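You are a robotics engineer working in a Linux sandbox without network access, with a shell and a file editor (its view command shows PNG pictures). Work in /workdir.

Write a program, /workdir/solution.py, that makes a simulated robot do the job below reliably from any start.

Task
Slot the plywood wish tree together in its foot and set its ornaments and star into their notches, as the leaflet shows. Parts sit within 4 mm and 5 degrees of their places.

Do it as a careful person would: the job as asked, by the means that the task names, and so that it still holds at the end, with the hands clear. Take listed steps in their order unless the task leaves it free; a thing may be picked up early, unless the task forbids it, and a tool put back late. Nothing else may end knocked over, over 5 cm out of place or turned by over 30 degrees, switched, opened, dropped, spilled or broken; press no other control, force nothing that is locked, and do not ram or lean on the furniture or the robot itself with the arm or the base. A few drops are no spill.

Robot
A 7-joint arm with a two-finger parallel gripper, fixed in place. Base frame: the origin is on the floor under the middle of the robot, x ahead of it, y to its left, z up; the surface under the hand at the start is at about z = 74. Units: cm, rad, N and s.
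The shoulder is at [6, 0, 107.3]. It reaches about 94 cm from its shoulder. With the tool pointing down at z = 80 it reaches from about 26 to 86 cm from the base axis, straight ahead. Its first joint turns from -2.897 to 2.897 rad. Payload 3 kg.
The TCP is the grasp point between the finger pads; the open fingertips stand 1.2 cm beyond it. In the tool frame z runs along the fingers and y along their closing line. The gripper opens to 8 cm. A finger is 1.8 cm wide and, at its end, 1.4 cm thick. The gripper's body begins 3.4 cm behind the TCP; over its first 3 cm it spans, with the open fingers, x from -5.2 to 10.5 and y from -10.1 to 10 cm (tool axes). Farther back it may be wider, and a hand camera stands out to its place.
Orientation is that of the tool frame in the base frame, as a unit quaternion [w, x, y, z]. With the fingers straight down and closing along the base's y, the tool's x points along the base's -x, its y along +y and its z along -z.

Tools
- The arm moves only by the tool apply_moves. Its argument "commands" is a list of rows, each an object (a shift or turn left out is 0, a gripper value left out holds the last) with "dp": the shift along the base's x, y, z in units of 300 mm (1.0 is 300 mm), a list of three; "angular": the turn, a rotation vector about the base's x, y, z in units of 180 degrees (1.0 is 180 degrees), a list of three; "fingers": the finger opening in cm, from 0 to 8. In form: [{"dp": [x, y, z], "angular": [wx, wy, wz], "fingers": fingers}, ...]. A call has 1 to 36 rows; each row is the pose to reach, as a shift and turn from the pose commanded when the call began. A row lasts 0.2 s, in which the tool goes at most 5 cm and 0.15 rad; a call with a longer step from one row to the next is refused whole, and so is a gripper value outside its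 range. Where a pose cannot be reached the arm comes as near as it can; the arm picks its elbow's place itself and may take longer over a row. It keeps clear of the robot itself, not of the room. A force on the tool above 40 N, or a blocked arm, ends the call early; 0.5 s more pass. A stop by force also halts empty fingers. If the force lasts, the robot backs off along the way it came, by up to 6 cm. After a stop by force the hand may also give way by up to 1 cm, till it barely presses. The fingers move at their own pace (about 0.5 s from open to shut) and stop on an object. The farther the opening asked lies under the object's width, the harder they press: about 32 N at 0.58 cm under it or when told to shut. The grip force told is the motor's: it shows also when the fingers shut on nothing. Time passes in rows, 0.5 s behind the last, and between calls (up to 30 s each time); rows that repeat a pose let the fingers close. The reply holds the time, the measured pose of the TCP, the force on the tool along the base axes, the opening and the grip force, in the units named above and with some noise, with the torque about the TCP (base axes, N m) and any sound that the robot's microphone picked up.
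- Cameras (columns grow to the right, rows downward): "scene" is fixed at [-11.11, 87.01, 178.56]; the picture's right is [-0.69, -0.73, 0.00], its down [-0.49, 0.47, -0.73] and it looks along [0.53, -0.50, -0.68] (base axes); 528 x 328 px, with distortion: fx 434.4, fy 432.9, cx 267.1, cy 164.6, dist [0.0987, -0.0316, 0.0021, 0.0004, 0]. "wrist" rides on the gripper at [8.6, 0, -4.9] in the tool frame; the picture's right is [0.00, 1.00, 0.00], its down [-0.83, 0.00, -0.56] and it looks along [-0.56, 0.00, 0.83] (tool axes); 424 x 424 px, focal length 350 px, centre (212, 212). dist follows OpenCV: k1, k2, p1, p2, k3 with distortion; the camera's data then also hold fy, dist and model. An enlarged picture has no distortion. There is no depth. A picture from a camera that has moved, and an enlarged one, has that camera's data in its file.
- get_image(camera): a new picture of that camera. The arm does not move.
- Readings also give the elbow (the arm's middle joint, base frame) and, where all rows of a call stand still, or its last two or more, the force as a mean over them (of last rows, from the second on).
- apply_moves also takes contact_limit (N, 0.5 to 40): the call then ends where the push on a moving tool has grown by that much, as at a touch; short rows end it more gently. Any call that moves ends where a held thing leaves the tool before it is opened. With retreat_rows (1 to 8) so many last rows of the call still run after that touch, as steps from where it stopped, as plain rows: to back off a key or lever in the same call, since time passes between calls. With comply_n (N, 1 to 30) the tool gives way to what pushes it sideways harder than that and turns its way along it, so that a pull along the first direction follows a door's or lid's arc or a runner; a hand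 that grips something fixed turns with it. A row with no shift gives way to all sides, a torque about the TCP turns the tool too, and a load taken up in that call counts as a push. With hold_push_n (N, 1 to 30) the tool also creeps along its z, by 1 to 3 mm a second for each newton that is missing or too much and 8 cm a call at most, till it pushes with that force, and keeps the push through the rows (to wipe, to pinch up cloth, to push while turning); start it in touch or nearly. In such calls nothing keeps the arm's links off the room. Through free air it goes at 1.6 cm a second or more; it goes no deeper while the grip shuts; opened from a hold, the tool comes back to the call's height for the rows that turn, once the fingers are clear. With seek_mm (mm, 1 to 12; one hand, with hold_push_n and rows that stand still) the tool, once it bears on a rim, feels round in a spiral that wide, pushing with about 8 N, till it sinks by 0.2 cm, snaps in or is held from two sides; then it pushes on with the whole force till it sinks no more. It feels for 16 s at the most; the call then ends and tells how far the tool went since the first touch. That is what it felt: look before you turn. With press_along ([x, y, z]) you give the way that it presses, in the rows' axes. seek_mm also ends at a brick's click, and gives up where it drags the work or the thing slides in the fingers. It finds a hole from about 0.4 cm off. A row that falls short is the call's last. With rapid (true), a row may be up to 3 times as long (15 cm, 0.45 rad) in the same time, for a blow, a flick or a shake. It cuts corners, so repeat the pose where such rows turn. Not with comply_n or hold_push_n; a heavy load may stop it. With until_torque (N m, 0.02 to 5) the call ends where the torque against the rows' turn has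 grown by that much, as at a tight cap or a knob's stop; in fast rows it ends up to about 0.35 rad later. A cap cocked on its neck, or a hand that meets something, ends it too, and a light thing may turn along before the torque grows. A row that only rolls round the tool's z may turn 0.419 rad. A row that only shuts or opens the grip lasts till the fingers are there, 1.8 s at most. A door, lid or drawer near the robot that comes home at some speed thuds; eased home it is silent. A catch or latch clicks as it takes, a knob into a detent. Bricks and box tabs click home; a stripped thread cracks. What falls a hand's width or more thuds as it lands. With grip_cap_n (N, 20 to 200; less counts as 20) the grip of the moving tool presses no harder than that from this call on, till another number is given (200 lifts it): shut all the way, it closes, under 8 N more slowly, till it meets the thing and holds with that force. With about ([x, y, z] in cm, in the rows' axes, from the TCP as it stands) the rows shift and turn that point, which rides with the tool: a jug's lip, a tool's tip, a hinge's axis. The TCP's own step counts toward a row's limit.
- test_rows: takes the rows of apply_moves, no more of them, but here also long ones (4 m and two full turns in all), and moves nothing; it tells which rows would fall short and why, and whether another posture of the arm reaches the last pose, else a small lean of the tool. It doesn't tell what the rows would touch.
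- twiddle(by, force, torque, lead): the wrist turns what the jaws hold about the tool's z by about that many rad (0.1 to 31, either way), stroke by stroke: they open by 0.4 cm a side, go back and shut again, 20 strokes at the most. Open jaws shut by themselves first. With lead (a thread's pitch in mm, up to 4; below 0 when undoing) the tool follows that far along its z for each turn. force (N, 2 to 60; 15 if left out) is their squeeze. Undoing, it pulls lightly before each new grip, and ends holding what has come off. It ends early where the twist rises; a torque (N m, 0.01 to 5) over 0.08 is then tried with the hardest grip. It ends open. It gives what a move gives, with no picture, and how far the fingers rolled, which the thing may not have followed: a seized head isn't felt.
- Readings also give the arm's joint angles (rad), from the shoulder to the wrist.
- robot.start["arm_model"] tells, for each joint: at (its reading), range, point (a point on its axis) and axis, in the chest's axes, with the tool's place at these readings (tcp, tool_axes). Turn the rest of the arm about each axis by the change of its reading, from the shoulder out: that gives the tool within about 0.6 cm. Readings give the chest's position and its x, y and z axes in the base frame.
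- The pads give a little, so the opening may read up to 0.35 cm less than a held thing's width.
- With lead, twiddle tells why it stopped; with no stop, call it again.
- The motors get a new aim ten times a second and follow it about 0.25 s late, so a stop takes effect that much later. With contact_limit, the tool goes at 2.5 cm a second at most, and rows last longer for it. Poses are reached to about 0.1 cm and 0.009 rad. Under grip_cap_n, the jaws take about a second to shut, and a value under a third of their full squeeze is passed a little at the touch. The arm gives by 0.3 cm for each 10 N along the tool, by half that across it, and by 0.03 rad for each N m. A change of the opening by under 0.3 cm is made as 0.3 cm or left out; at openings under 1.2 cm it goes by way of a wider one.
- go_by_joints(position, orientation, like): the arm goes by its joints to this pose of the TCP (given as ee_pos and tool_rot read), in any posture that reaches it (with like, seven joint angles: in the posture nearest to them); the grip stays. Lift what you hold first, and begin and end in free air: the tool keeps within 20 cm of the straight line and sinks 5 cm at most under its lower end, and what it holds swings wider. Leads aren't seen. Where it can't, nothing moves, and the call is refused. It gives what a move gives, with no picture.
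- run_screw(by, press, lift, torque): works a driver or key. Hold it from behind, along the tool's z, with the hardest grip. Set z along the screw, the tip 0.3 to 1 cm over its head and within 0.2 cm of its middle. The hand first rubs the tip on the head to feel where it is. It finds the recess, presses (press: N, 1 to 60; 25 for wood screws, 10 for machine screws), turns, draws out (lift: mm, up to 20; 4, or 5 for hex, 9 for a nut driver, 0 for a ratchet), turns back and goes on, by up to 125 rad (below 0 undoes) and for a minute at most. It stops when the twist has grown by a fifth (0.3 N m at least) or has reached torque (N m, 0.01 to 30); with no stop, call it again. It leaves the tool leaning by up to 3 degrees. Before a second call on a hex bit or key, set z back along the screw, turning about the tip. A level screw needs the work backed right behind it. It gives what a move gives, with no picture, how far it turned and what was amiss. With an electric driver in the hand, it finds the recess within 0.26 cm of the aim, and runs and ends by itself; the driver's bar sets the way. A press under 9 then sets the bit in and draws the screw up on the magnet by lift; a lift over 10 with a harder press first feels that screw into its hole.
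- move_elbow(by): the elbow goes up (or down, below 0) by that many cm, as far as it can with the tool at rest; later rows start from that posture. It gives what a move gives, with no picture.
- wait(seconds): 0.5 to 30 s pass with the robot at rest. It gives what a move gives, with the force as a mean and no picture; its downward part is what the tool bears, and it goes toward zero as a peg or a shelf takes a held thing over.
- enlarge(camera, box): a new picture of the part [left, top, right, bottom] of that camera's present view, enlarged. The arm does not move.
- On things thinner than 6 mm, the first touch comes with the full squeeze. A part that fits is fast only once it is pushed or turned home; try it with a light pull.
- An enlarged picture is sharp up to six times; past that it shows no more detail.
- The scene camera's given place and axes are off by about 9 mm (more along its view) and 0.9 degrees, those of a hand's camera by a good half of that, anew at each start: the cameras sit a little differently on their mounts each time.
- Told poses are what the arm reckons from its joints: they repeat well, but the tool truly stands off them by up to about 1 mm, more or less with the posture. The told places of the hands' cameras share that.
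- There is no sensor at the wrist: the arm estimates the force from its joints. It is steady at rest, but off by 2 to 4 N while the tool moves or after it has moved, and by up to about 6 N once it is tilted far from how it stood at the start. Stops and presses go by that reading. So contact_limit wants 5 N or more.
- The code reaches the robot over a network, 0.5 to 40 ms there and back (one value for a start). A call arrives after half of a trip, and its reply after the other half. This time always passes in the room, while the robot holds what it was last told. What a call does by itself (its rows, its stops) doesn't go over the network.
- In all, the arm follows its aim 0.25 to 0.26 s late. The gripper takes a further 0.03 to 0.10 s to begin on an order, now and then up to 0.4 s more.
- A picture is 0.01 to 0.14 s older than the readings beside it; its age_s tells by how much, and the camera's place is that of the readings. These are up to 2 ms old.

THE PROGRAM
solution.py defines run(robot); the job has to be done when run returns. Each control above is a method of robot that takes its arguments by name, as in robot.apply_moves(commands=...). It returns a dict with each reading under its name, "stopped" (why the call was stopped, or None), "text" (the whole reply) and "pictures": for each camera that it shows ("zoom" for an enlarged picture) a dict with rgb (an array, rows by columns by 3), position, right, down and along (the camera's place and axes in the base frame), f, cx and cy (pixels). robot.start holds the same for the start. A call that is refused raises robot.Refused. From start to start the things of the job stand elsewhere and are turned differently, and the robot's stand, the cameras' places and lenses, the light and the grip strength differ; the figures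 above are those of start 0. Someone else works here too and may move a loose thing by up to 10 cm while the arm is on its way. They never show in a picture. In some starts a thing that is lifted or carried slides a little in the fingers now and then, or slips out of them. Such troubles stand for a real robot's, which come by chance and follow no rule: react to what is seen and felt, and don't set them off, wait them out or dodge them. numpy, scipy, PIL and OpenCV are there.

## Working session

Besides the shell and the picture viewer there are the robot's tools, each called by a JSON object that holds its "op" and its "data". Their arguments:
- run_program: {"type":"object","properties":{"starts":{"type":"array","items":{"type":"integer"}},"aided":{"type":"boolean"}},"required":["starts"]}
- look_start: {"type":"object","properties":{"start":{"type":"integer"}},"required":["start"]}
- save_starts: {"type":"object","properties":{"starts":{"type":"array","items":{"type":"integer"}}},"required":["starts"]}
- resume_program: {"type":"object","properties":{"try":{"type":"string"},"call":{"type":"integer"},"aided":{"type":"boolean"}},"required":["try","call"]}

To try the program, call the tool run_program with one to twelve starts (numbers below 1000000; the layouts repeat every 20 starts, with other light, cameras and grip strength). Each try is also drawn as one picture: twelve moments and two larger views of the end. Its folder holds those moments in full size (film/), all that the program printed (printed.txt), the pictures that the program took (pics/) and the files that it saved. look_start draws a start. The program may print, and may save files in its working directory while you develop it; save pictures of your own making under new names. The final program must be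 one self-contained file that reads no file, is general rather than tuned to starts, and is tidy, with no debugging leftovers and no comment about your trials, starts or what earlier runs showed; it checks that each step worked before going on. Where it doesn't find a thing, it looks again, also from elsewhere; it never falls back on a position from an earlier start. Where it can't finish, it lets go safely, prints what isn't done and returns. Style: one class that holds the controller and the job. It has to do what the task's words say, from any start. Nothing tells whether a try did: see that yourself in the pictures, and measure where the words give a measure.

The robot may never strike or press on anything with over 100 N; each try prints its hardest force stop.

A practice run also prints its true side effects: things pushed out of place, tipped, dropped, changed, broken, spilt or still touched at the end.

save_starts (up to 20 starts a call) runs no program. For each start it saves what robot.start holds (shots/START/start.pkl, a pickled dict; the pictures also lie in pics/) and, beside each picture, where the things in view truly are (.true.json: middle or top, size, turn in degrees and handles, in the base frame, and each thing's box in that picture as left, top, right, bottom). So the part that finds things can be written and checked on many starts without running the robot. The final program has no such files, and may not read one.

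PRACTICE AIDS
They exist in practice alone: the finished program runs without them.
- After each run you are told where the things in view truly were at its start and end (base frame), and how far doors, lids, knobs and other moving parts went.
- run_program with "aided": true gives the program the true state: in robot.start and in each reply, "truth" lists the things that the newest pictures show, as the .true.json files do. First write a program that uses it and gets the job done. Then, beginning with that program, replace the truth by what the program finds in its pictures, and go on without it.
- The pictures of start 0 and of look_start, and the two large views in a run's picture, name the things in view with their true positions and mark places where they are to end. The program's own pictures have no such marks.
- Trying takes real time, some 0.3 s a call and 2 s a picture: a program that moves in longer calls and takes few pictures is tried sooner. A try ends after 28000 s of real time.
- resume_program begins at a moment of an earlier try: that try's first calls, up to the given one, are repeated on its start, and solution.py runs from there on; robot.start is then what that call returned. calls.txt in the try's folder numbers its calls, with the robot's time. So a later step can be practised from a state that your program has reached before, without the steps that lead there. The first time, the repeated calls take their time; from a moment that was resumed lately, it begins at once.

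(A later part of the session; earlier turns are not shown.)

```bash
cd /workdir; cat dev/p1_head.py dev/p0_arm.py
```

```text
"""Slots the plywood wish tree together and sets its ornaments and star, as the leaflet shows.

Every thing is a flat slab of known outline. The wrist camera finds a slab by its colour and
measures it by laying the outline on the picture's edges: on the table, in the hand and on the
tree. Parts are held by their cut edges, which keeps the wide hand off the tree and turns their
face to the camera. The tree is turned on the table to bring its far branches within reach.

Units are cm and rad; poses are 4 x 4 matrices in the base frame. In a part's own frame x runs
across it, y up from its lower end and z out of its face.
"""
from itertools import chain, islice, product
from types import SimpleNamespace

import cv2
import numpy as np
from scipy.optimize import least_squares
from scipy.spatial.transform import Rotation

UP = np.array([0.0, 0.0, 1.0])
SDF_CELL = 0.05


def pose(position=(0, 0, 0), rotation=np.eye(3)):
    result = np.eye(4)
    result[:3, :3], result[:3, 3] = rotation, position
    return result


def turn(axis, angle):
    return pose(rotation=Rotation.from_euler(axis, angle).as_matrix())


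def inverse(frame):
    return pose(-frame[:3, :3].T @ frame[:3, 3], frame[:3, :3].T)


def apply(frame, points):
    return np.asarray(points, float) @ frame[:3, :3].T + frame[:3, 3]


def rotation_vector(matrix):
    return Rotation.from_matrix(matrix[:3, :3]).as_rotvec()


def rotation_matrix(vector):
    return cv2.Rodrigues(np.asarray(vector, float))[0]


def shifted(frame, shift):
    return pose(shift) @ frame


def wrap(angle):
    return (angle + np.pi) % (2 * np.pi) - np.pi


def bearing(vector):
    return np.arctan2(vector[1], vector[0])


def mirrored(half):
    """The closed outline of a symmetric part from its right half, listed from the bottom up."""
    return half + [(-x, y) for x, y in reversed(half)]


def rectangle(width, height):
    return mirrored([(width / 2, -height / 2), (width / 2, height / 2)])


def slab(thickness, *loops, grain=0.5):
    """A flat shape from its outline (anticlockwise) and holes (clockwise).

    It holds points and outward normals along the rim, points inside the face, a cloud of
    surface points about `grain` apart, and a grid of signed distances to the outline.
    """
    loops = [np.array(loop, float) for loop in loops]
    rim, normals = [], []
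    for loop in loops:
        for start, end in zip(loop, np.roll(loop, -1, axis=0)):
            length = np.linalg.norm(end - start)
            count = max(1, int(length / (grain / 5)))
            for share in (np.arange(count) + 0.5) / count if length > 0.12 else ():
                rim.append(start + share * (end - start))
                normals.append(np.array([end[1] - start[1], start[0] - end[0]]) / length)
    rim, corner = np.array(rim), loops[0].min(0) - 3
    face = np.zeros(((loops[0].max(0) + 3 - corner) / SDF_CELL).astype(int)[::-1], np.uint8)
    cv2.fillPoly(face, [np.round((loop - corner) / SDF_CELL).astype(np.int32) for loop in loops], 1)
    distance = SDF_CELL * (cv2.distanceTransform(1 - face, cv2.DIST_L2, 5)
                           - cv2.distanceTransform(face, cv2.DIST_L2, 5))
    stride = int(grain / SDF_CELL)
    inner = np.argwhere(distance[::stride, ::stride] < -0.2)[:, ::-1] * stride * SDF_CELL + corner
    wall = np.vstack([rim[::5], *loops])
    layers = np.linspace(-0.5, 0.5, int(thickness / grain) + 2) * thickness
    cloud = [np.c_[points, np.full(len(points), z)]
             for points, heights in ((wall, layers), (inner[::2], layers[[0, -1]])) for z in heights]
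    centre = np.append(inner.mean(0), 0)
    return SimpleNamespace(half=thickness / 2, outline=loops[0], rim=rim, normals=np.array(normals),
                           inner=inner, cloud=np.vstack(cloud), distance=distance, corner=corner,
                           centre=centre, radius=np.linalg.norm(wall - centre[:2], axis=1).max())


def outline_distance(shape, points):
    """Signed distance of points (x, y in the shape's frame) from its outline; below 0 inside."""
    cells = np.round((points[..., :2] - shape.corner) / SDF_CELL)
    within = np.clip(cells, 0, np.array(shape.distance.shape[::-1]) - 1).astype(int)
    return (shape.distance[within[..., 1], within[..., 0]]
            + SDF_CELL * np.linalg.norm(cells - within, axis=-1))


def thin_out(count, most):
    return np.unique(np.linspace(0, count - 1, min(count, most)).astype(int))


def colour_code(rgb):
    """Red against green, green against blue, and brightness, all on a log scale."""
    logs = np.log(rgb + 8)
    return np.stack([logs[..., 0] - logs[..., 1], logs[..., 1] - logs[..., 2], logs.mean(-1)], -1)


def likeness(codes, colour, tolerance):
    return np.exp(-0.5 * (((codes - colour) / tolerance) ** 2).sum(-1))


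def sample(image, pixels):
    pixels = np.nan_to_num(pixels).astype(np.float32)
    return cv2.remap(image, pixels[..., 0], pixels[..., 1], cv2.INTER_LINEAR)


# The kit. Both panels share their lower branches; each half outline starts on the middle line.
PLY = 0.6
LOWER_TIERS = [(10.8, 2.7), (10.8, 5.48), (9.73, 5.67), (9.53, 5.4), (9.53, 4.6), (8.87, 4.6), (8.87, 5.43),
               (8.6, 5.86), (7.8, 6.0), (4.4, 9.0), (7.2, 8.5), (7.2, 11.2)]
TOP_TIER = [(4.3, 11.7), (2.0, 14.2), (3.8, 13.9)]
ORNAMENT_SLOT = [(0.33, 1.3), (0.33, 0.32), (0.54, 0)]
OUTLINES = {
    'light': [(3.8, 0), (4.0, 0.33), (4.0, 3.58), *LOWER_TIERS, (6.12, 11.39), (5.93, 11.12), (5.93, 10.3),
              (5.27, 10.3), (5.27, 11.14), (5.02, 11.57), *TOP_TIER, (1.3, 16.6), (0.53, 16.6),
              (0.33, 16.28), (0.33, 9.2)],
    'dark': [(0.33, 9.22), (0.33, 0.37), (0.53, 0), (2.4, 0), (2.6, 0.35), (2.6, 3.6), *LOWER_TIERS, *TOP_TIER,
             (1.1, 18.0), (1.1, 20.3), (0.53, 20.3), (0.33, 19.98), (0.33, 19.2)],
    'ball': [*ORNAMENT_SLOT, (0.98, 0.1), (1.47, 0.47), (1.82, 0.93), (2.02, 1.41), (2.08, 1.93), (2.0, 2.6),
             (1.61, 3.32), (1.07, 3.76), (0.5, 4.0), (0.5, 4.5)],
    'bell': [*ORNAMENT_SLOT, (2.1, 0), (2.1, 0.4), (1.6, 1.1), (1.4, 2.8), (1.1, 3.5), (0.4, 3.9), (0.4, 4.5)],
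    'parcel': [*ORNAMENT_SLOT, (1.7, 0), (1.7, 3.2), (0.5, 3.2), (1.3, 3.8), (1.0, 4.4), (0, 3.8)],
    'star': [(0.33, 2.0), (0.33, 1.0), (0.53, 0.72), (0.53, 0.57), (1.46, 0), (1.91, 0), (1.44, 1.97),
             (2.85, 3.18), (2.85, 3.51), (0.89, 3.66), (0.14, 5.47)],
}
CROSS = mirrored([(0.34, -2.68), (0.34, -0.34), (4.08, -0.34), (4.08, 0.34), (0.34, 0.34), (0.34, 2.68)])
SHAPES = {kind: slab(PLY, mirrored(half), grain=0.5 if kind in ('light', 'dark') else 0.25)
          for kind, half in OUTLINES.items()}
SHAPES.update(foot=slab(2.6, rectangle(14, 14), CROSS[::-1]), holder=slab(2.4, rectangle(12, 7)),
              long_rack=slab(1.6, rectangle(26.4, 4.5)), short_rack=slab(1.6, rectangle(19.8, 4.5)),
              leaflet=slab(0.2, rectangle(42, 29.7), grain=2.0))

PANELS = 'light', 'dark'
ORNAMENTS = 'ball', 'bell', 'star', 'parcel'
RACK_SLOTS = {'long_rack': (-9.9, -3.3, 3.3, 9.9), 'short_rack': (-6.6, 0, 6.6)}


def new_thing(kind, place):
    return SimpleNamespace(kind=kind, shape=SHAPES[kind], pose=place, quality=0.0, stand=None)


def middle_of(thing):
    return apply(thing.pose, thing.shape.centre)


def among(thing, group):
    return any(thing is member for member in group)


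# Face colours as colour codes less the table's, with their tolerances.
WOOD = (0.02, 0.16, 0.35), (0.1, 0.1, 0.2)
COLOURS = {'light': ((-0.44, 0.63, -0.3), (0.16, 0.25, 1)), 'dark': ((-0.76, 0.29, -0.9), (0.22, 0.2, 1)),
           'ball': ((1.2, 0.1, -0.8), (0.4, 0.3, 1)), 'bell': ((-0.62, -0.68, -0.55), (0.25, 0.3, 1)),
           'star': ((0.15, 1.27, -0.3), (0.15, 0.4, 1)), 'parcel': ((-0.06, -0.04, 0.2), (0.06, 0.07, 0.3)),
           'leaflet': ((-0.14, -0.13, 0.55), (0.08, 0.08, 0.25)),
           'foot': WOOD, 'holder': WOOD, 'long_rack': WOOD, 'short_rack': WOOD}

# Ways to rest: the ranges of the face's slope, of the turn in its plane and of the height over the table.
FLAT = (0, 0), (0, 0), (0, 0)
STANDING = (np.pi / 2, np.pi / 2), (0, 0), (0.75, 0.75)
LEANING = (1.1, 1.1), (0, 0), (0, 0)
FALLEN = (0, 1.6), (-np.pi, np.pi), (0, 2.6)

# How far a fit may shift and turn a thing, along and about the axes that are given with it.
ON_TABLE = 2, 2, 1, 0.01, 0.01, 0.3
UPRIGHT = 2, 2, 0.5, 0.02, 0.02, 0.3
FREE = 2, 2, 2, 0.3, 0.3, 0.3
IN_SLOT = 0.4, 0.4, 0.15, 0.04, 0.04, 0.08
IN_HAND = 0.5, 0.2, 0.5, 0.05, 0.1, 0.015
LYING = 1, 1, 0.03, 0.005, 0.005, 0.3
IN_SEAT = 0.5, 0.5, 0.5, 0.1, 0.1, 0.1
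SWUNG = 2, 2, 0.15, 0.003, 0.003, 0.3
NUDGED = 1, 1, 0.1, 0.002, 0.002, 0.05
SLID = 1, 0.4, 1, 0.2, 0.2, 0.05

# The hand, in the tool frame.
FINGER = slab(1.85, [(0, -3.4), (2.6, -3.4), (2.6, -2.3), (1.48, -0.55), (1.48, 1.2), (0, 1.2)], grain=0.3)
SIDE_ON = turn('x', np.pi / 2)
HAND = [(slab(20.5, mirrored([(3, -10.5), (2.5, -8), (1.85, -3.4)]), grain=1.0), SIDE_ON),
        (slab(2.8, [(-5.2, -8.2), (3, -10), (9, -8.4), (11, -6.9), (9.5, -4.8), (7.5, -6.1), (0, -4.4),
                    (-5.2, -4.4)], grain=0.7), SIDE_ON),
        (slab(3.5, [(8.8 * np.cos(a), 8.8 * np.sin(a)) for a in np.arange(12) * np.pi / 6], grain=1.5),
         pose((0, 0, -12.75))),
        (slab(14, [(5.5 * np.cos(a), 5.5 * np.sin(a)) for a in np.arange(12) * np.pi / 6], grain=1.5),
         pose((0, 0, -21)))]
PADDING = 0.5
DOWNWARD = turn('y', np.pi)
CAMERA_PITCH = 0.6
ACROSS = turn('y', np.pi / 2)
FACES = np.eye(4), turn('y', np.pi)

# Points on the finger pads (tool x, z) that a grip may use.
MIDDLE, TIP, CORNER = (0, 0.33), (0, 1.2), (-0.78, 1.06)
BEFORE_FACE = pose(rotation=[[0, -1, 0], [0, 0, -1], [1, 0, 0]])


def new_grip(tool, width, opening, shallow=False, rock=np.eye(4)):
    """A hold: the tool's pose on the part. A shallow one reaches down to whatever the part lies on."""
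    return SimpleNamespace(tool=tool, width=width, opening=opening, shallow=shallow, rock=rock)


def grips(height, pad, width, opening, tilts, rocks=(0,)):
    """Holds on a part's cut edges: the pads' point lies at the height and the camera is before the face.

    The hand leans toward the face by a tilt. A rock leans it sideways, and the part follows as the
    fingers close. Both are in degrees.
    """
    point = pose((0, height, 0))
    return [new_grip(point @ turn('x', np.radians(tilt)) @ BEFORE_FACE @ pose((-pad[0], 0, -pad[1])),
                     width, opening, pad is CORNER, point @ turn('z', np.radians(rock)) @ inverse(point))
            for rock, tilt in product(rocks, tilts)]


def lying_grips(*places):
    """Slanted holds on a lying part, at a height and width each, from which it can still be set in."""
    return [grip for height, width in places
            for grip in grips(height, CORNER, width, min(8, width + 1), (50, 60))]


# The holds from which each part can be set in, in order of preference. A bell's tapering body would
# be squeezed out of the fingers, so it is held by its cap.
ROCKS = 8, -8, 15, -15
GRIPS = {
    'light': grips(13.9, MIDDLE, 7.55, 8, (10, 20, 28, 36, 45, 52)) + lying_grips((13.9, 7.55)),
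    'dark': grips(19.15, MIDDLE, 2.2, 4, (0, 10, 20, 30, 40)) + lying_grips((19.15, 2.2), (13.9, 7.55)),
    'ball': grips(2.15, MIDDLE, 4.15, 5.2, (30, 36)) + grips(4.07, TIP, 1.0, 2.2, (18, 26))
            + grips(4.17, TIP, 1.0, 2.2, (18,), ROCKS) + lying_grips((1.95, 4.15)),
    'bell': grips(3.98, TIP, 0.8, 2.2, (18, 26)) + grips(4.08, TIP, 0.8, 2.2, (18,), ROCKS)
            + lying_grips((0.3, 4.2), (4.45, 0.8)),
    'parcel': grips(2.6, MIDDLE, 3.4, 4.2, (25, 18, 32)) + grips(2.6, MIDDLE, 3.4, 3.9, (25, 18))
              + lying_grips((2.3, 3.4)),
    'star': grips(3.35, MIDDLE, 5.7, 6.5, (10, 0, 20, 30)) + lying_grips((3.35, 5.7)),
}

# Pairs of opposite edges by which a fallen part can be moved: middle (x, y), direction in degrees, width.
BRANCH_ENDS = [(-10.3, 4.15, 90, 2.85), (10.3, 4.15, 90, 2.85)]
PINCHES = {
    'light': [(0, 13.9, 0, 7.55), *BRANCH_ENDS],
    'dark': [(0, 2.6, 0, 5.2), (0, 19.15, 0, 2.2), (0, 13.9, 0, 7.55), *BRANCH_ENDS],
    'ball': [(0, 1.95, 0, 4.15), (0, 2.25, 90, 4.5), (0, 1.95, 25, 4.15), (0, 1.95, -25, 4.15)],
    'bell': [(0, 2.25, 90, 4.5), (0, 0.2, 0, 4.2), (0, 4.8, 0, 0.8)],
    'parcel': [(0, 2.0, 0, 3.4), (0, 2.2, 90, 4.35), (0, 0.6, 0, 3.4)],
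    'star': [(0, 3.35, 0, 5.7), (0, 2.9, 90, 5.15), (0.85, 2.73, 108, 5.7), (-0.85, 2.73, 72, 5.7),
             (0.52, 1.72, 36, 5.7), (-0.52, 1.72, 144, 5.7)],
}


def turning_grip(top, tilt):
    """A hold on both faces of a panel's top, which does not twist out of the fingers."""
    return new_grip(pose((0, top - 2.1, 0)) @ ACROSS @ turn('x', np.radians(tilt)) @ BEFORE_FACE, PLY, 2.4)


# How the tree may be slid over the table while it is turned.
SHIFTS = [np.zeros(3)] + [length * turn('z', k * np.pi / 4)[:3, 0] for length in (1.5, 3, 4.5) for k in range(8)]

# The leaflet's steps. A seat: the part, its pose on the foot, and the heights above that from which
# it is lined up, one for each slot that it has to enter on its way down.
ON_FOOT = {'light': pose((0, 0, -0.3)) @ SIDE_ON, 'dark': pose((0, 0, -0.3)) @ SIDE_ON @ ACROSS}
STEPS = [
    [('light', ON_FOOT['light'], (2.9,))],
    [('dark', ON_FOOT['dark'], (17.9, 8.7, 2.9))],
    [(kind, ON_FOOT[panel] @ pose((x, 3.3, 0)) @ ACROSS, (3.5,))
     for kind, panel in (('bell', 'dark'), ('ball', 'light')) for x in (-9.2, 9.2)],
    [('parcel', ON_FOOT['light'] @ pose((x, 9.0, 0)) @ ACROSS, (3.5,)) for x in (-5.6, 5.6)],
    [('star', ON_FOOT['dark'] @ pose((0, 17.2, 0)) @ ACROSS, (4.0,))],
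]


class WishTree:
    """The controller and the job. A step that fails raises RuntimeError and is taken up again."""

    def __init__(self, robot):
        self.robot, self.reading = robot, robot.start
        self.aim = self.tool()
        self.opening = 8.0

        model = robot.start['arm_model']
        chest = pose(robot.start['chest position'], np.transpose(robot.start['chest axes']))
        self.rest_angles = np.array(model['at'])
        self.joint_axes = np.array(model['axis']) @ chest[:3, :3].T
        self.joint_points = apply(chest, model['point'])
        self.rest_tool = chest @ pose(model['tcp'], np.transpose(model['tool_axes']))
        self.joint_limits = np.transpose(model['range']) + [[0.12], [-0.12]]
        self.joint_limits[0, 3] = 0.72  # Below this the elbow is all but straight.
        self.shoulder = self.joint_points[0]
        self.hand_cloud = np.vstack([apply(place, shape.cloud) for shape, place in HAND])

        self.camera_in_tool = inverse(self.aim) @ self.camera_pose(robot.start['pictures']['wrist'])
        self.camera_error = np.eye(4)
        self.table, self.table_tint = 74.0, None

        self.things, self.overview, self.foot = [], [], None
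        self.held = self.in_hand = self.grip = None
        self.trouble_spot, self.tree_in_doubt = None, False
        self.homes, self.tried_grips = {}, []
        self.steps = [[SimpleNamespace(kind=kind, offset=offset, gates=gates, on_tree=True,
                                       part=None, checked=False)
                       for kind, offset, gates in step] for step in STEPS]
        self.seats = list(chain(*self.steps))

    # ------------------------------------------------------------------ the arm

    def tool(self):
        w, x, y, z = self.reading['tool_rot']
        return pose(self.reading['ee_pos'], Rotation.from_quat([x, y, z, w]).as_matrix())

    def azimuth(self, point):
        return bearing(point - self.shoulder)

    def stance(self, tool):
        """A tool pose as position, lean from straight down, and heading within the wrist's range."""
        axis = np.cross(-UP, tool[:3, 2])
        lean = axis / (np.linalg.norm(axis) + 1e-9) * np.arccos(np.clip(-tool[2, 2], -1, 1))
        middle = self.azimuth(tool[:3, 3]) + np.pi / 4
        return np.r_[tool[:3, 3], lean, middle + wrap(bearing(rotation_matrix(-lean) @ -tool[:3, 0]) - middle)]

    def awkwardness(self, tool):
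        """How far the hand is turned from looking away from the robot."""
        return abs(self.stance(tool)[6] - self.azimuth(tool[:3, 3]) - 0.3)

    def posture(self, tool):
        """Joint angles that reach the pose with room to spare, or None."""
        ahead = self.azimuth(tool[:3, 3])
        angles = np.clip([ahead, 0.2, 0, 1.8, 0, 1.0, ahead - self.stance(tool)[6]], *self.joint_limits)
        for _ in range(40):
            frame, axes, points = np.eye(4), [], []
            for angle, axis, point in zip(angles - self.rest_angles, self.joint_axes, self.joint_points):
                axes.append(frame[:3, :3] @ axis)
                points.append(apply(frame, point))
                rotation = rotation_matrix(axis * angle)
                frame = frame @ pose(point - rotation @ point, rotation)
            frame = frame @ self.rest_tool
            miss = np.r_[(tool - frame)[:3, 3] / 30, rotation_vector(tool[:3, :3] @ frame[:3, :3].T)]
            if np.linalg.norm(miss) < 0.002:
                return angles
            slopes = np.c_[np.cross(axes, frame[:3, 3] - points) / 30, axes]
            step = slopes @ np.linalg.solve(slopes.T @ slopes + 0.001 * np.eye(6), miss)
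            angles = np.clip(angles + step * min(1, 0.4 / np.abs(step).max()), *self.joint_limits)
        return None

    def gap(self, points, padding, others):
        """The least distance between padded points and the things; 3 cm and more count alike."""
        least = 3.0
        for thing in others:
            local = apply(inverse(thing.pose), points)
            beyond = np.abs(local[:, 2]) - thing.shape.half
            near = (beyond < 4) & (np.abs(local - thing.shape.centre).max(1) < thing.shape.radius + 4)
            if near.any():
                sides = np.c_[outline_distance(thing.shape, local[near]), beyond[near]]
                distance = np.linalg.norm(np.maximum(sides, 0), axis=1) + np.minimum(sides.max(1), 0)
                least = min(least, (distance - padding[near]).min())
        return least

    def hand_points(self, opening, load=None):
        """Points in the tool frame on the hand and on a load that it holds, and the padding of each."""
        clouds = [apply(finger.pose, FINGER.cloud) for finger in self.fingers(np.eye(4), opening)]
        if load:
            clouds.append(apply(self.in_hand, load.shape.cloud))
        points = np.vstack([self.hand_cloud, *clouds])
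        return points, PADDING * (np.arange(len(points)) < len(self.hand_cloud))

    def clearance(self, tool, opening, spared=(), load=None):
        """How far the hand and its load keep off the table and all but the spared things."""
        points, padding = self.hand_points(opening, load)
        points = apply(tool, points)
        others = [thing for thing in self.things if thing is not load and not among(thing, spared)]
        return min((points[:, 2] - padding).min() - self.table, self.gap(points, padding, others))

    def line(self, start, goal, pace=4.0):
        """Poses, one a row, that ease from one pose to the other at up to `pace` cm a row."""
        first, last = self.stance(start), self.stance(goal)
        change = last - first
        turning = np.linalg.norm(change[3:6]) + abs(change[6])
        count = int(np.ceil(np.pi / 2 * max(np.linalg.norm(change[:3]) / pace, turning / 0.13, 1e-3)))
        stances = first + change * (1 - np.cos(np.arange(1, count + 1) * np.pi / count))[:, None] / 2
        return [pose(s[:3], rotation_matrix(s[3:6])) @ turn('z', s[6]) @ DOWNWARD for s in stances]

    def rows(self, poses):
        rows, turned = [], np.zeros(3)
        for target in poses:
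            short = rotation_vector(target @ inverse(self.aim)) / np.pi
            long = short * (1 - 2 / (np.linalg.norm(short) + 1e-9))
            turned = min(short, long, key=lambda vector: np.linalg.norm(vector - turned))
            rows.append({'dp': ((target - self.aim)[:3, 3] / 30).tolist(), 'angular': turned.tolist(),
                         'fingers': self.opening})
        return rows

    def follow(self, poses, rest=1):
        """Runs through the poses and rests at the last; raises if the arm is stopped or loses its load."""
        poses = list(poses) + [poses[-1]] * rest
        for first in range(0, len(poses), 20):
            batch = poses[first:first + 20]
            self.reading = self.robot.apply_moves(commands=self.rows(batch))
            off = inverse(batch[-1]) @ self.tool()
            astray = np.linalg.norm(off[:3, 3]) > 1.0 or np.linalg.norm(rotation_vector(off)) > 0.06
            self.aim = self.tool() if self.reading['stopped'] or astray else batch[-1]
            if self.held:
                self.held.pose = self.tool() @ self.in_hand
                if self.reading['width'] < 0.4:
                    self.lose(self.held)
            if self.reading['stopped'] or astray:
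                raise RuntimeError(self.reading['stopped'] or 'the arm fell short of its pose')

    def move(self, goal, pace=1.0, rest=1):
        self.follow(self.line(self.aim, goal, pace), rest)

    def set_fingers(self, opening):
        self.opening = float(opening)
        self.follow([self.aim], rest=3)

    def drawn_in(self, tool, extra):
        """The pose, drawn toward the shoulder as far as reaching it takes, and by `extra` more."""
        inward = np.append((self.shoulder - tool[:3, 3])[:2], 0)
        for distance in np.arange(0, np.linalg.norm(inward) - 32, 2.0):
            if self.posture(shifted(tool, inward / np.linalg.norm(inward) * distance)) is not None:
                return shifted(tool, inward / np.linalg.norm(inward) * (distance + extra))
        return tool

    def routes(self, goal):
        """Ways to the goal that keep clear of the known things, the plainest and lowest first."""
        opening = self.opening if self.held is None else self.reading['width']
        ends = [self.aim, goal]
        end_gaps = [self.clearance(end, opening, load=self.held) for end in ends]

        def clear(first, last, growth):
            return all(self.clearance(tool, opening, load=self.held)
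                       >= min(1.5, *(gap - 0.3 + growth * np.linalg.norm((tool - end)[:3, 3])
                                     for gap, end in zip(end_gaps, ends)))
                       for tool in self.line(first, last, pace=2.5))

        if clear(*ends, 0.1):
            yield self.line(*ends)
        sideways = [np.zeros(3)] + [6 * turn('z', angle)[:3, 0] for angle in np.arange(8) * np.pi / 4]
        for extra, asides, growth in ((0, 1, 0.1), (5, 1, 0.1), (0, 9, 0.06), (12, 1, 0.1), (0, 9, 0.01)):
            for level in (10, 15, 20, 26, 32, 38, 44):
                corners = []
                for end in ends:
                    rise = UP * max(0, self.table + level - end[2, 3])
                    options = (self.drawn_in(shifted(end, rise + aside), extra) for aside in sideways[:asides])
                    corners += islice((corner for corner in options if clear(end, corner, growth)), 1)
                if len(corners) == 2 and clear(*corners, growth):
                    yield self.line(self.aim, corners[0]) + self.line(*corners) + self.line(corners[1], goal)

    def in_reach(self, poses):
        reply = self.robot.test_rows(commands=self.rows([poses[k] for k in thin_out(len(poses), 30)]))
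        return 'fall short' not in reply['text']

    def perch(self, azimuth, heading):
        """A pose high over the table's near part, where the arm is free and at its ease."""
        return (pose(self.shoulder * (1, 1, 0)) @ turn('z', azimuth) @ pose((39, 0, self.table + 44))
                @ turn('z', heading - azimuth) @ turn('y', -0.1) @ DOWNWARD)

    def high_above(self, tool):
        return self.perch(self.azimuth(tool[:3, 3]), self.stance(tool)[6])

    def rise(self):
        """Takes the hand up into free air."""
        route = next(self.routes(self.high_above(self.aim)), None)
        if route is None:
            raise RuntimeError('no way up into free air')
        self.follow(route)

    def unwind(self, goal):
        """Takes the arm through free air to high above the goal, and there into its plainest posture."""
        self.rise()
        free = self.high_above(goal)
        angles = self.posture(free)
        if angles is not None:
            x, y, z, w = Rotation.from_matrix(free[:3, :3]).as_quat()
            self.reading = self.robot.go_by_joints(position=free[:3, 3].tolist(), orientation=[w, x, y, z],
                                                   like=angles.tolist())
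            self.aim = self.tool() if self.reading['stopped'] else free

    def travel(self, goal, then=()):
        """Goes to the goal round the known things, in a posture that also reaches the poses `then`."""
        for attempt in range(2):
            for route in islice(self.routes(goal), 10):
                if self.in_reach(route + list(then)):
                    return self.follow(route, rest=2)
            if attempt == 0:
                self.unwind(goal)
        raise RuntimeError('found no free way for the arm')
```

```bash
cd /workdir; cat dev/p2_vision.py; cat dev/tail.py; cat dev/build.sh
```

```text
    # ------------------------------------------------------------------ seeing

    def camera_pose(self, picture):
        axes = np.c_[picture['right'], picture['down'], picture['along']]
        return pose(picture['position'], Rotation.from_matrix(axes).as_matrix())

    def make_view(self, picture):
        """A wrist picture with what is needed to measure in it."""
        camera = self.camera_pose(picture)
        tool = camera @ inverse(self.camera_in_tool)
        rgb = cv2.GaussianBlur(picture['rgb'].astype(np.float32), (0, 0), 0.6)
        return SimpleNamespace(rgb=rgb, camera=camera, tool=tool, f=picture['f'],
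                               centre=np.array([picture['cx'], picture['cy']]) - 0.5,
                               fingers=self.fingers(tool, self.reading['width']))

    def fingers(self, tool, opening):
        side = pose((0, opening / 2, 0), [[0, 0, 1], [1, 0, 0], [0, 1, 0]])
        return [SimpleNamespace(shape=FINGER, pose=tool @ turn('z', angle) @ side) for angle in (0, np.pi)]

    def eye(self, view):
        return view.camera @ self.camera_error

    def project(self, view, points):
        seen = apply(inverse(self.eye(view)), points)
        return view.centre + view.f * seen[..., :2] / np.maximum(seen[..., 2:], 0.1)

    def rays(self, view, pixels):
        return np.c_[(pixels - view.centre) / view.f, np.ones(len(pixels))] @ self.eye(view)[:3, :3].T

    def visible(self, view, points, own):
        """Which points lie in the picture with no other known thing in front of them."""
        pixels = self.project(view, points)
        seen = ((pixels > 5) & (pixels < np.array(view.rgb.shape[1::-1]) - 6)).all(1)
        for other in self.things + view.fingers:
            local = inverse(other.pose)
            origin = apply(local, self.eye(view)[:3, 3])
            ray = apply(local, points) - origin
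            passing = np.linalg.norm(np.cross(ray, other.shape.centre - origin), axis=1)
            if other is not own and (passing < (other.shape.radius + 1) * np.linalg.norm(ray, axis=1)).any():
                faces = (other.shape.half + 0.12) * np.array([[-1], [1]])
                enter, leave = np.clip((faces - origin[2]) / (ray[:, 2] + 1e-9), 0, 1)
                within = origin + np.linspace(enter, leave, 7)[..., None] * ray
                seen &= (enter == leave) | (outline_distance(other.shape, within) > 0.04).all(0)
        return seen

    def codes(self, view):
        """The view's colour codes less those of the table."""
        codes = colour_code(view.rgb) - np.append(self.table_tint, 0).astype(np.float32)
        table = np.abs(codes[..., :2]).max(-1) < 0.05
        codes[..., 2] -= np.median(codes[table, 2] if table.mean() > 0.1 else codes[..., 2])
        return codes

    def find_edges(self, thing, view, reach):
        """Looks up to `reach` to both sides of the thing's outline for the edge of its face.

        Gives the outline points in sight, their normals in the picture, the edge's offset along
        these in pixels (NaN where there is none) and the pixels per cm; None if too little shows.
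        """
        shape = thing.shape
        sight = apply(inverse(thing.pose), self.eye(view)[:3, 3]) - shape.centre
        if abs(sight[2]) < 0.2 * np.linalg.norm(sight):
            return None

        def on_face(points, side=np.sign(sight[2])):
            return apply(thing.pose, np.c_[points, np.full(len(points), side * shape.half)])

        deep = shape.inner[outline_distance(shape, shape.inner) < -min(reach, 0.1 * shape.radius)]
        inner = on_face(deep[thin_out(len(deep), 300)])
        inner = inner[self.visible(view, inner, thing)]
        chosen = np.flatnonzero(self.visible(view, on_face(shape.rim - 0.08 * shape.normals), thing))
        if len(inner) < 8 or len(chosen) < 15:
            return None
        chosen = chosen[thin_out(len(chosen), 300)]
        rim, normals = shape.rim[chosen], shape.normals[chosen]
        points = on_face(rim)
        pixels = self.project(view, points)
        along = self.project(view, on_face(rim + 0.01 * normals[:, ::-1] * (-1, 1))) - pixels
        along /= np.linalg.norm(along, axis=1, keepdims=True) + 1e-9
        outward = along[:, ::-1] * (1, -1) * -np.sign(sight[2])
        scale = view.f / np.linalg.norm(sight)

        colour, tolerance = map(np.array, COLOURS[thing.kind])
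        codes = colour_code(sample(view.rgb, self.project(view, inner)[None])[0])
        fitting = likeness(codes[:, :2] - self.table_tint, colour[:2], np.maximum(tolerance[:2], 0.15)) > 0.15
        if fitting.mean() < 0.25:
            return points, outward, np.full(len(points), np.nan), scale
        nearest = np.linalg.norm(points[:, None] - inner[fitting], axis=-1).argsort(1)[:, :15]
        colour = np.median(codes[fitting][nearest], axis=1, keepdims=True)

        span = max(reach * scale, 2.5)
        step = max(1.0, span / 16)
        offsets = np.arange(-np.ceil(span / step) - 3, np.ceil(span / step) + 4) * step
        line = pixels[:, None] + offsets[:, None] * outward[:, None]

        def scan(line):
            profile = np.mean([sample(view.rgb, line + side * along[:, None]) for side in (-1, 0, 1)], axis=0)
            codes = colour_code(profile)
            change = (((codes[:, 4:-2] - codes[:, 2:-4]) / tolerance) ** 2).sum(-1)
            return profile, likeness(codes, colour, tolerance * (1, 1, 1.5)), change / (change + 1.5)

        profile, alike, sharp = scan(line)
        score = (alike[:, :-6] + alike[:, 1:-5]) / 2 * sharp * (1 - 0.3 * np.abs(offsets[3:-3]) / span)
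        if COLOURS[thing.kind] is WOOD:
            # A block's side wall looks like its top, so the top's edge needs the wall's edge behind it.
            wall = ((self.project(view, on_face(rim, -np.sign(sight[2]))) - pixels) * outward).sum(1)
            behind = scan(line + (wall[:, None] * outward)[:, None])[2]
            score *= np.where(((wall > 1) & (wall < 2 * span + 2))[:, None], behind, 1)
        best = score.argmax(1)

        window = profile[np.arange(len(best))[:, None], best[:, None] + np.arange(1, 7)]
        opponent = window @ np.array([[1, 0, 0.12], [-1, 1, 0.12], [0, -1, 0.12]])
        departure = np.linalg.norm(opponent - opponent[:, :1], axis=-1)
        departure /= departure.max(1, keepdims=True) + 1e-6
        after = np.maximum((departure > 0.5).argmax(1), 1)
        low, high = (departure[np.arange(len(best)), after + k] for k in (-1, 0))
        found = offsets[best + after] + step * (0.5 - low) / np.maximum(high - low, 1e-6)
        return points, outward, np.where(score.max(1) > 0.12, found, np.nan), scale

    def fit(self, group, views, freedom, axes=np.eye(3), reach=0.8):
        """Moves the things, as one body, till their outlines lie on the edges in the views.

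        Gives the share of the visible outline that was matched.
        """
        pivot = middle_of(group[0])
        frame = np.kron(np.eye(2), axes)
        stiffness = frame @ np.diag(np.power(freedom, -2.0)) @ frame.T
        moved, quality = np.zeros(6), 0.0
        for span in np.maximum(reach * np.array([1, 1, 0.6, 0.35, 0.2, 0.1, 0.05]), 0.06):
            rows, shown = [np.zeros((0, 9))], 0
            for view in views:
                eye = self.eye(view)
                for edges in filter(None, (self.find_edges(thing, view, span) for thing in group)):
                    points, outward, miss, scale = edges
                    seen = apply(inverse(eye), points)
                    slope = np.c_[outward, -(outward * seen[:, :2]).sum(1) / seen[:, 2]]
                    slope = slope @ eye[:3, :3].T * view.f / seen[:, 2:]
                    limits = np.tile([max(0.4, 0.012 * scale), span * scale], (len(miss), 1))
                    rows.append(np.c_[slope, np.cross(points - pivot, slope), miss, limits][np.isfinite(miss)])
                    shown += len(miss)
            rows = np.vstack(rows)
            if len(rows) < 12:
                return 0.0
            slopes, (misses, noise, window) = rows[:, :6], rows[:, 6:].T
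            step = np.zeros(6)
            for narrowing in (0.6, 0.4, 0.25, 0.15):
                width = np.maximum(2 * noise, narrowing * window)
                weighted = slopes.T * 0.15 / noise ** 2 / (1 + ((misses - slopes @ step) / width) ** 2) ** 2
                step = np.linalg.solve(weighted @ slopes + stiffness, weighted @ misses - stiffness @ moved)
            motion = pose(pivot + step[:3], rotation_matrix(step[3:])) @ pose(-pivot)
            moved, pivot = moved + step, pivot + step[:3]
            for thing in group:
                thing.pose = motion @ thing.pose
            quality = (np.abs(misses - slopes @ step) < 3 * noise).sum() / shown
        return quality

    def in_sight(self, thing, view):
        edges = self.find_edges(thing, view, 0.1)
        return edges is not None and len(edges[0]) > 0.2 * min(300, len(thing.shape.rim))

    def solve_camera(self, foot, sightings):
        """Finds how the camera truly sits on the hand from the foot's pose as seen from several sides."""
        start = pose(foot.pose[:3, 3]) @ turn('z', bearing(foot.pose[:3, 0]))

        def unpack(x):
            return pose(x[:3], rotation_matrix(x[3:6])), shifted(start, x[6:9]) @ turn('z', x[9])

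        def misfit(x):
            error, place = unpack(x)
            gaps = [inverse(place) @ camera @ error @ seen for camera, seen in sightings]
            return np.concatenate([x[:6] / (0.6, 0.6, 1.2, 0.01, 0.01, 0.01), [place[2, 3] - self.table - 1.3],
                                   *(np.r_[gap[:3, 3] / 0.06, rotation_vector(gap) / 0.002] for gap in gaps)])

        solution = least_squares(misfit, np.zeros(10), loss='soft_l1', f_scale=2)
        self.camera_error, foot.pose = unpack(solution.x)
        self.table = foot.pose[2, 3] - foot.shape.half
        return np.sqrt(np.mean(solution.fun ** 2))

    def guess_poses(self, kind, view, resting, near=None, taken=()):
        """Poses at which the kind's outline covers its colour in the view, the best first."""
        shape, eye = SHAPES[kind], self.eye(view)[:3, 3]
        colour = likeness(self.codes(view), *COLOURS[kind]).astype(np.float32)
        for other in taken:
            rim = np.c_[other.shape.outline, np.zeros(len(other.shape.outline))]
            both = [self.project(view, apply(other.pose, rim + (0, 0, z * other.shape.half))) for z in (-1, 1)]
            cv2.fillPoly(colour, [np.clip(both[0], -999, 999).astype(np.int32)], 0)
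            cv2.fillPoly(colour, [np.clip(both[1], -999, 999).astype(np.int32)], 0)
        seeds = np.argwhere(cv2.blur(colour, (3, 3)) > 0.6)[:, ::-1]
        if len(seeds) < 20:
            return []
        random = np.random.default_rng(0)
        rim = thin_out(len(shape.rim), 50)
        margin = min(0.25 + 0.03 * shape.radius, 0.6) * shape.normals[rim]
        probes = np.vstack([shape.rim[rim] - margin, shape.inner[thin_out(len(shape.inner), 30)],
                            shape.rim[rim] + margin]) - shape.centre[:2]
        signs = np.where(np.arange(len(probes)) < len(probes) - len(rim), 1 / 80, -1 / 65)
        low, high = np.array([(-np.inf, np.inf)] * 3 + list(resting)).T

        def place(guesses):
            turns = Rotation.from_euler('ZXZ', guesses[:, 2:5]).as_matrix()
            depth = ((shape.outline - shape.centre[:2]) @ turns[:, 2, :2].T).min(0)
            face = shape.half * np.where(turns[:, 2, 2] > 0.8, 1, 0)
            height = self.table + guesses[:, 5] - depth + shape.half * np.abs(turns[:, 2, 2]) + face
            rays = self.rays(view, guesses[:, :2])
            centres = eye + rays * ((height - eye[2]) / np.minimum(rays[:, 2], -0.02))[:, None]
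            return turns, centres

        count = 20000 if resting is FALLEN else 6000
        guesses = np.c_[seeds[random.integers(len(seeds), size=count)], random.uniform(-np.pi, np.pi, count),
                        random.uniform(low[3:], high[3:], (count, 3))]
        if resting is FALLEN:
            guesses[::2, 3] *= 0.15
        for spread in (1, 0.6, 0.35, 0.2, 0):
            turns, centres = place(guesses)
            points = centres[:, None] + probes @ turns[:, :, :2].transpose(0, 2, 1)
            scores = sample(colour, self.project(view, points)) @ signs
            if near is not None:
                scores -= np.linalg.norm(centres[:, :2] - near[0][:2], axis=1) > near[1]
            order = np.argsort(-scores)
            if spread:
                cells = np.round(np.c_[centres[:, :2] / shape.radius * 3, guesses[:, 2] + guesses[:, 4]][order])
                kept = order[np.sort(np.unique(cells, axis=0, return_index=True)[1])[:40]]
                pixel = 0.15 * shape.radius * view.f / np.linalg.norm(centres[kept] - eye, axis=1)
                jitter = np.c_[pixel, pixel, np.tile([0.2, 0.15, 0.2, 0.5], (len(kept), 1))] * spread
                trials = guesses[kept] + jitter * random.normal(size=(60, len(kept), 6))
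                guesses = np.clip(np.vstack([guesses[kept], *trials]), low, high)
        poses = []
        for k in order[scores[order] > max(0.15, 0.6 * scores.max())][:600]:
            facing = np.sign(turns[k, :, 2] @ (eye - centres[k]))
            found = pose(centres[k], turns[k]) @ pose(-shape.centre - (0, 0, facing * shape.half))
            if all(np.linalg.norm(centres[k] - centre) > 0.5 * shape.radius
                   or abs(turns[k, :, 0] @ across) < 0.9 for _, centre, across in poses):
                poses.append((found, centres[k], turns[k, :, 0]))
        return [found for found, _, _ in poses[:4]]

    def detect(self, kind, view, resting, near=None):
        """The best match of the kind in the view that is not a thing known already, or None."""
        freedom = FREE if resting is FALLEN else UPRIGHT if resting is STANDING else ON_TABLE
        taken = [thing for thing in self.things if COLOURS.get(thing.kind) == COLOURS[kind]]
        best = None
        for guess in self.guess_poses(kind, view, resting, near, taken):
            thing = new_thing(kind, guess)
            thing.quality = self.fit([thing], [view], freedom, reach=0.25 + 0.05 * thing.shape.radius)
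            rim = apply(thing.pose, np.c_[thing.shape.rim, np.full(len(thing.shape.rim), thing.shape.half)])
            if self.visible(view, rim, thing).mean() > 0.45 and (best is None or thing.quality > best.quality):
                best = thing
        return best


# ---- development logging
import pickle as _pk, time as _tm, traceback as _tb
np.set_printoptions(precision=2, suppress=True, linewidth=200)
class Dev(WishTree):
    def __init__(s, robot):
        s.f = open('log.txt', 'w'); s.n = 0; s.depth = 0; s.quiet = 0; s.views = []; s.lined = np.eye(4)
        super().__init__(robot)
    def log(s, *a):
        print('%4.0f' % s.reading['time'], ' ' * s.depth, *a, file=s.f, flush=True)
    def make_view(s, pic):
        v = super().make_view(pic); v.n = s.n; s.n += 1
        s.views.append(dict(pic=pic, width=s.reading['width'], things=[(t.kind, t.pose) for t in s.things], err=s.camera_error, tint=s.table_tint, table=s.table, fits=[]))
        return v
    def detect(s, kind, view, *a, **k):
        s.quiet += 1; r = super().detect(kind, view, *a, **k); s.quiet -= 1
        if r is not None and r.quality > 0.45: s.log('detect', kind, 'v%d' % view.n, '%.2f' % r.quality, r.pose[:3, 3])
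        return r
    def fit(s, group, views, *a, **k):
        b = group[0].pose; q = super().fit(group, views, *a, **k)
        if not s.quiet and a[0] is not SLID and (q > 0.55 or a[0] is not IN_SLOT):
            g = group[0]; c = g.shape.centre
            d = np.linalg.norm(apply(g.pose, c) - apply(b, c)); r = np.degrees(np.linalg.norm(rotation_vector(g.pose @ inverse(b))))
            s.log('fit' if d > 0.25 or r > 2 or q < 0.72 else '  ok', g.kind + '+' * (len(group) > 1), 'v%d' % views[0].n, '%.2f' % q, g.pose[:3, 3], 'd%.2f r%.1f' % (d, r))
            s.views[views[0].n]['fits'].append([(t.kind, t.pose) for t in group])
        return q
    def follow(s, poses, rest=1):
        try: super().follow(poses, rest)
        finally:
            r = s.reading
            s.log('  at', np.array(r['ee_pos']), 'e', (s.tool() - poses[-1])[:3, 3], (1000 * rotation_vector(s.tool() @ inverse(poses[-1]))).astype(int), 'F', r['ft_force'], 'w', r['width'], *(['q', np.array(r['joint angles'])] if len(poses) > 6 else []), r['stopped'] or '')
    def line_up(s, seat):
        s.lined = super().line_up(seat); return s.lined
    def in_reach(s, poses):
        reply = s.robot.test_rows(commands=s.rows([poses[k] for k in thin_out(len(poses), 30)]))
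        if 'fall short' in reply['text']: s.log('TEST', reply['text'])
        return 'fall short' not in reply['text']
def _wrap(name):
    def f(s, *a, **k):
        s.log('>' + name, *[getattr(x, 'kind', None) or ('w%.1f/%.0f' % (x.width, np.degrees(np.arctan2(-x.tool[2, 2], -x.tool[1, 2]))) if hasattr(x, 'opening') else '%.2f' % x if isinstance(x, float) else '') for x in a]); s.depth += 1
        try:
            r = getattr(WishTree, name)(s, *a, **k)
            if name == 'sink': s.log('<sink', 'x %.2f z %.2f yaw %.3f h %.2f' % (r[0][0, 3], r[0][2, 3], rotation_vector(r[0])[1], (s.held.pose - a[0])[2, 3]), 'aim', (inverse(s.lined) @ a[0])[[0, 2], 3])
            if isinstance(r, (float, bool, np.bool_)): s.log('<' + name, round(float(r), 2))
            return r
        except RuntimeError as e:
            if not hasattr(e, 'told'): s.log('!!', name, e); e.told = 1
            raise
        finally: s.depth -= 1
    setattr(Dev, name, f)
for _n in 'survey calibrate solve_camera read_rack examine turn_tree pick insert enter check_seat put_down sink unwind search search_seat lying_places_ recover verify lay_down find_tree put_back'.split():
    if hasattr(WishTree, _n): _wrap(_n)
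def run(robot):
    d = Dev(robot)
    try: d.run()
    except Exception:
        print(_tb.format_exc().splitlines()[-1]); open('trace.txt', 'w').write(_tb.format_exc())
    print('filled', ''.join(x.kind[:2] + ' ' if x.part else '-- ' for x in d.seats))
    _pk.dump(dict(views=d.views, start=robot.start, things=[(t.kind, t.pose) for t in d.things]), open('views.pkl', 'wb'))
cd /workdir; cat dev/p1_head.py dev/p0_arm.py dev/p2_vision.py dev/p3_job.py > dev/core.py
if [ "$1" = final ]; then cp dev/core.py solution.py; else cat dev/core.py dev/tail.py > solution.py; fi
python3 -c "import solution" && wc -l solution.py
```

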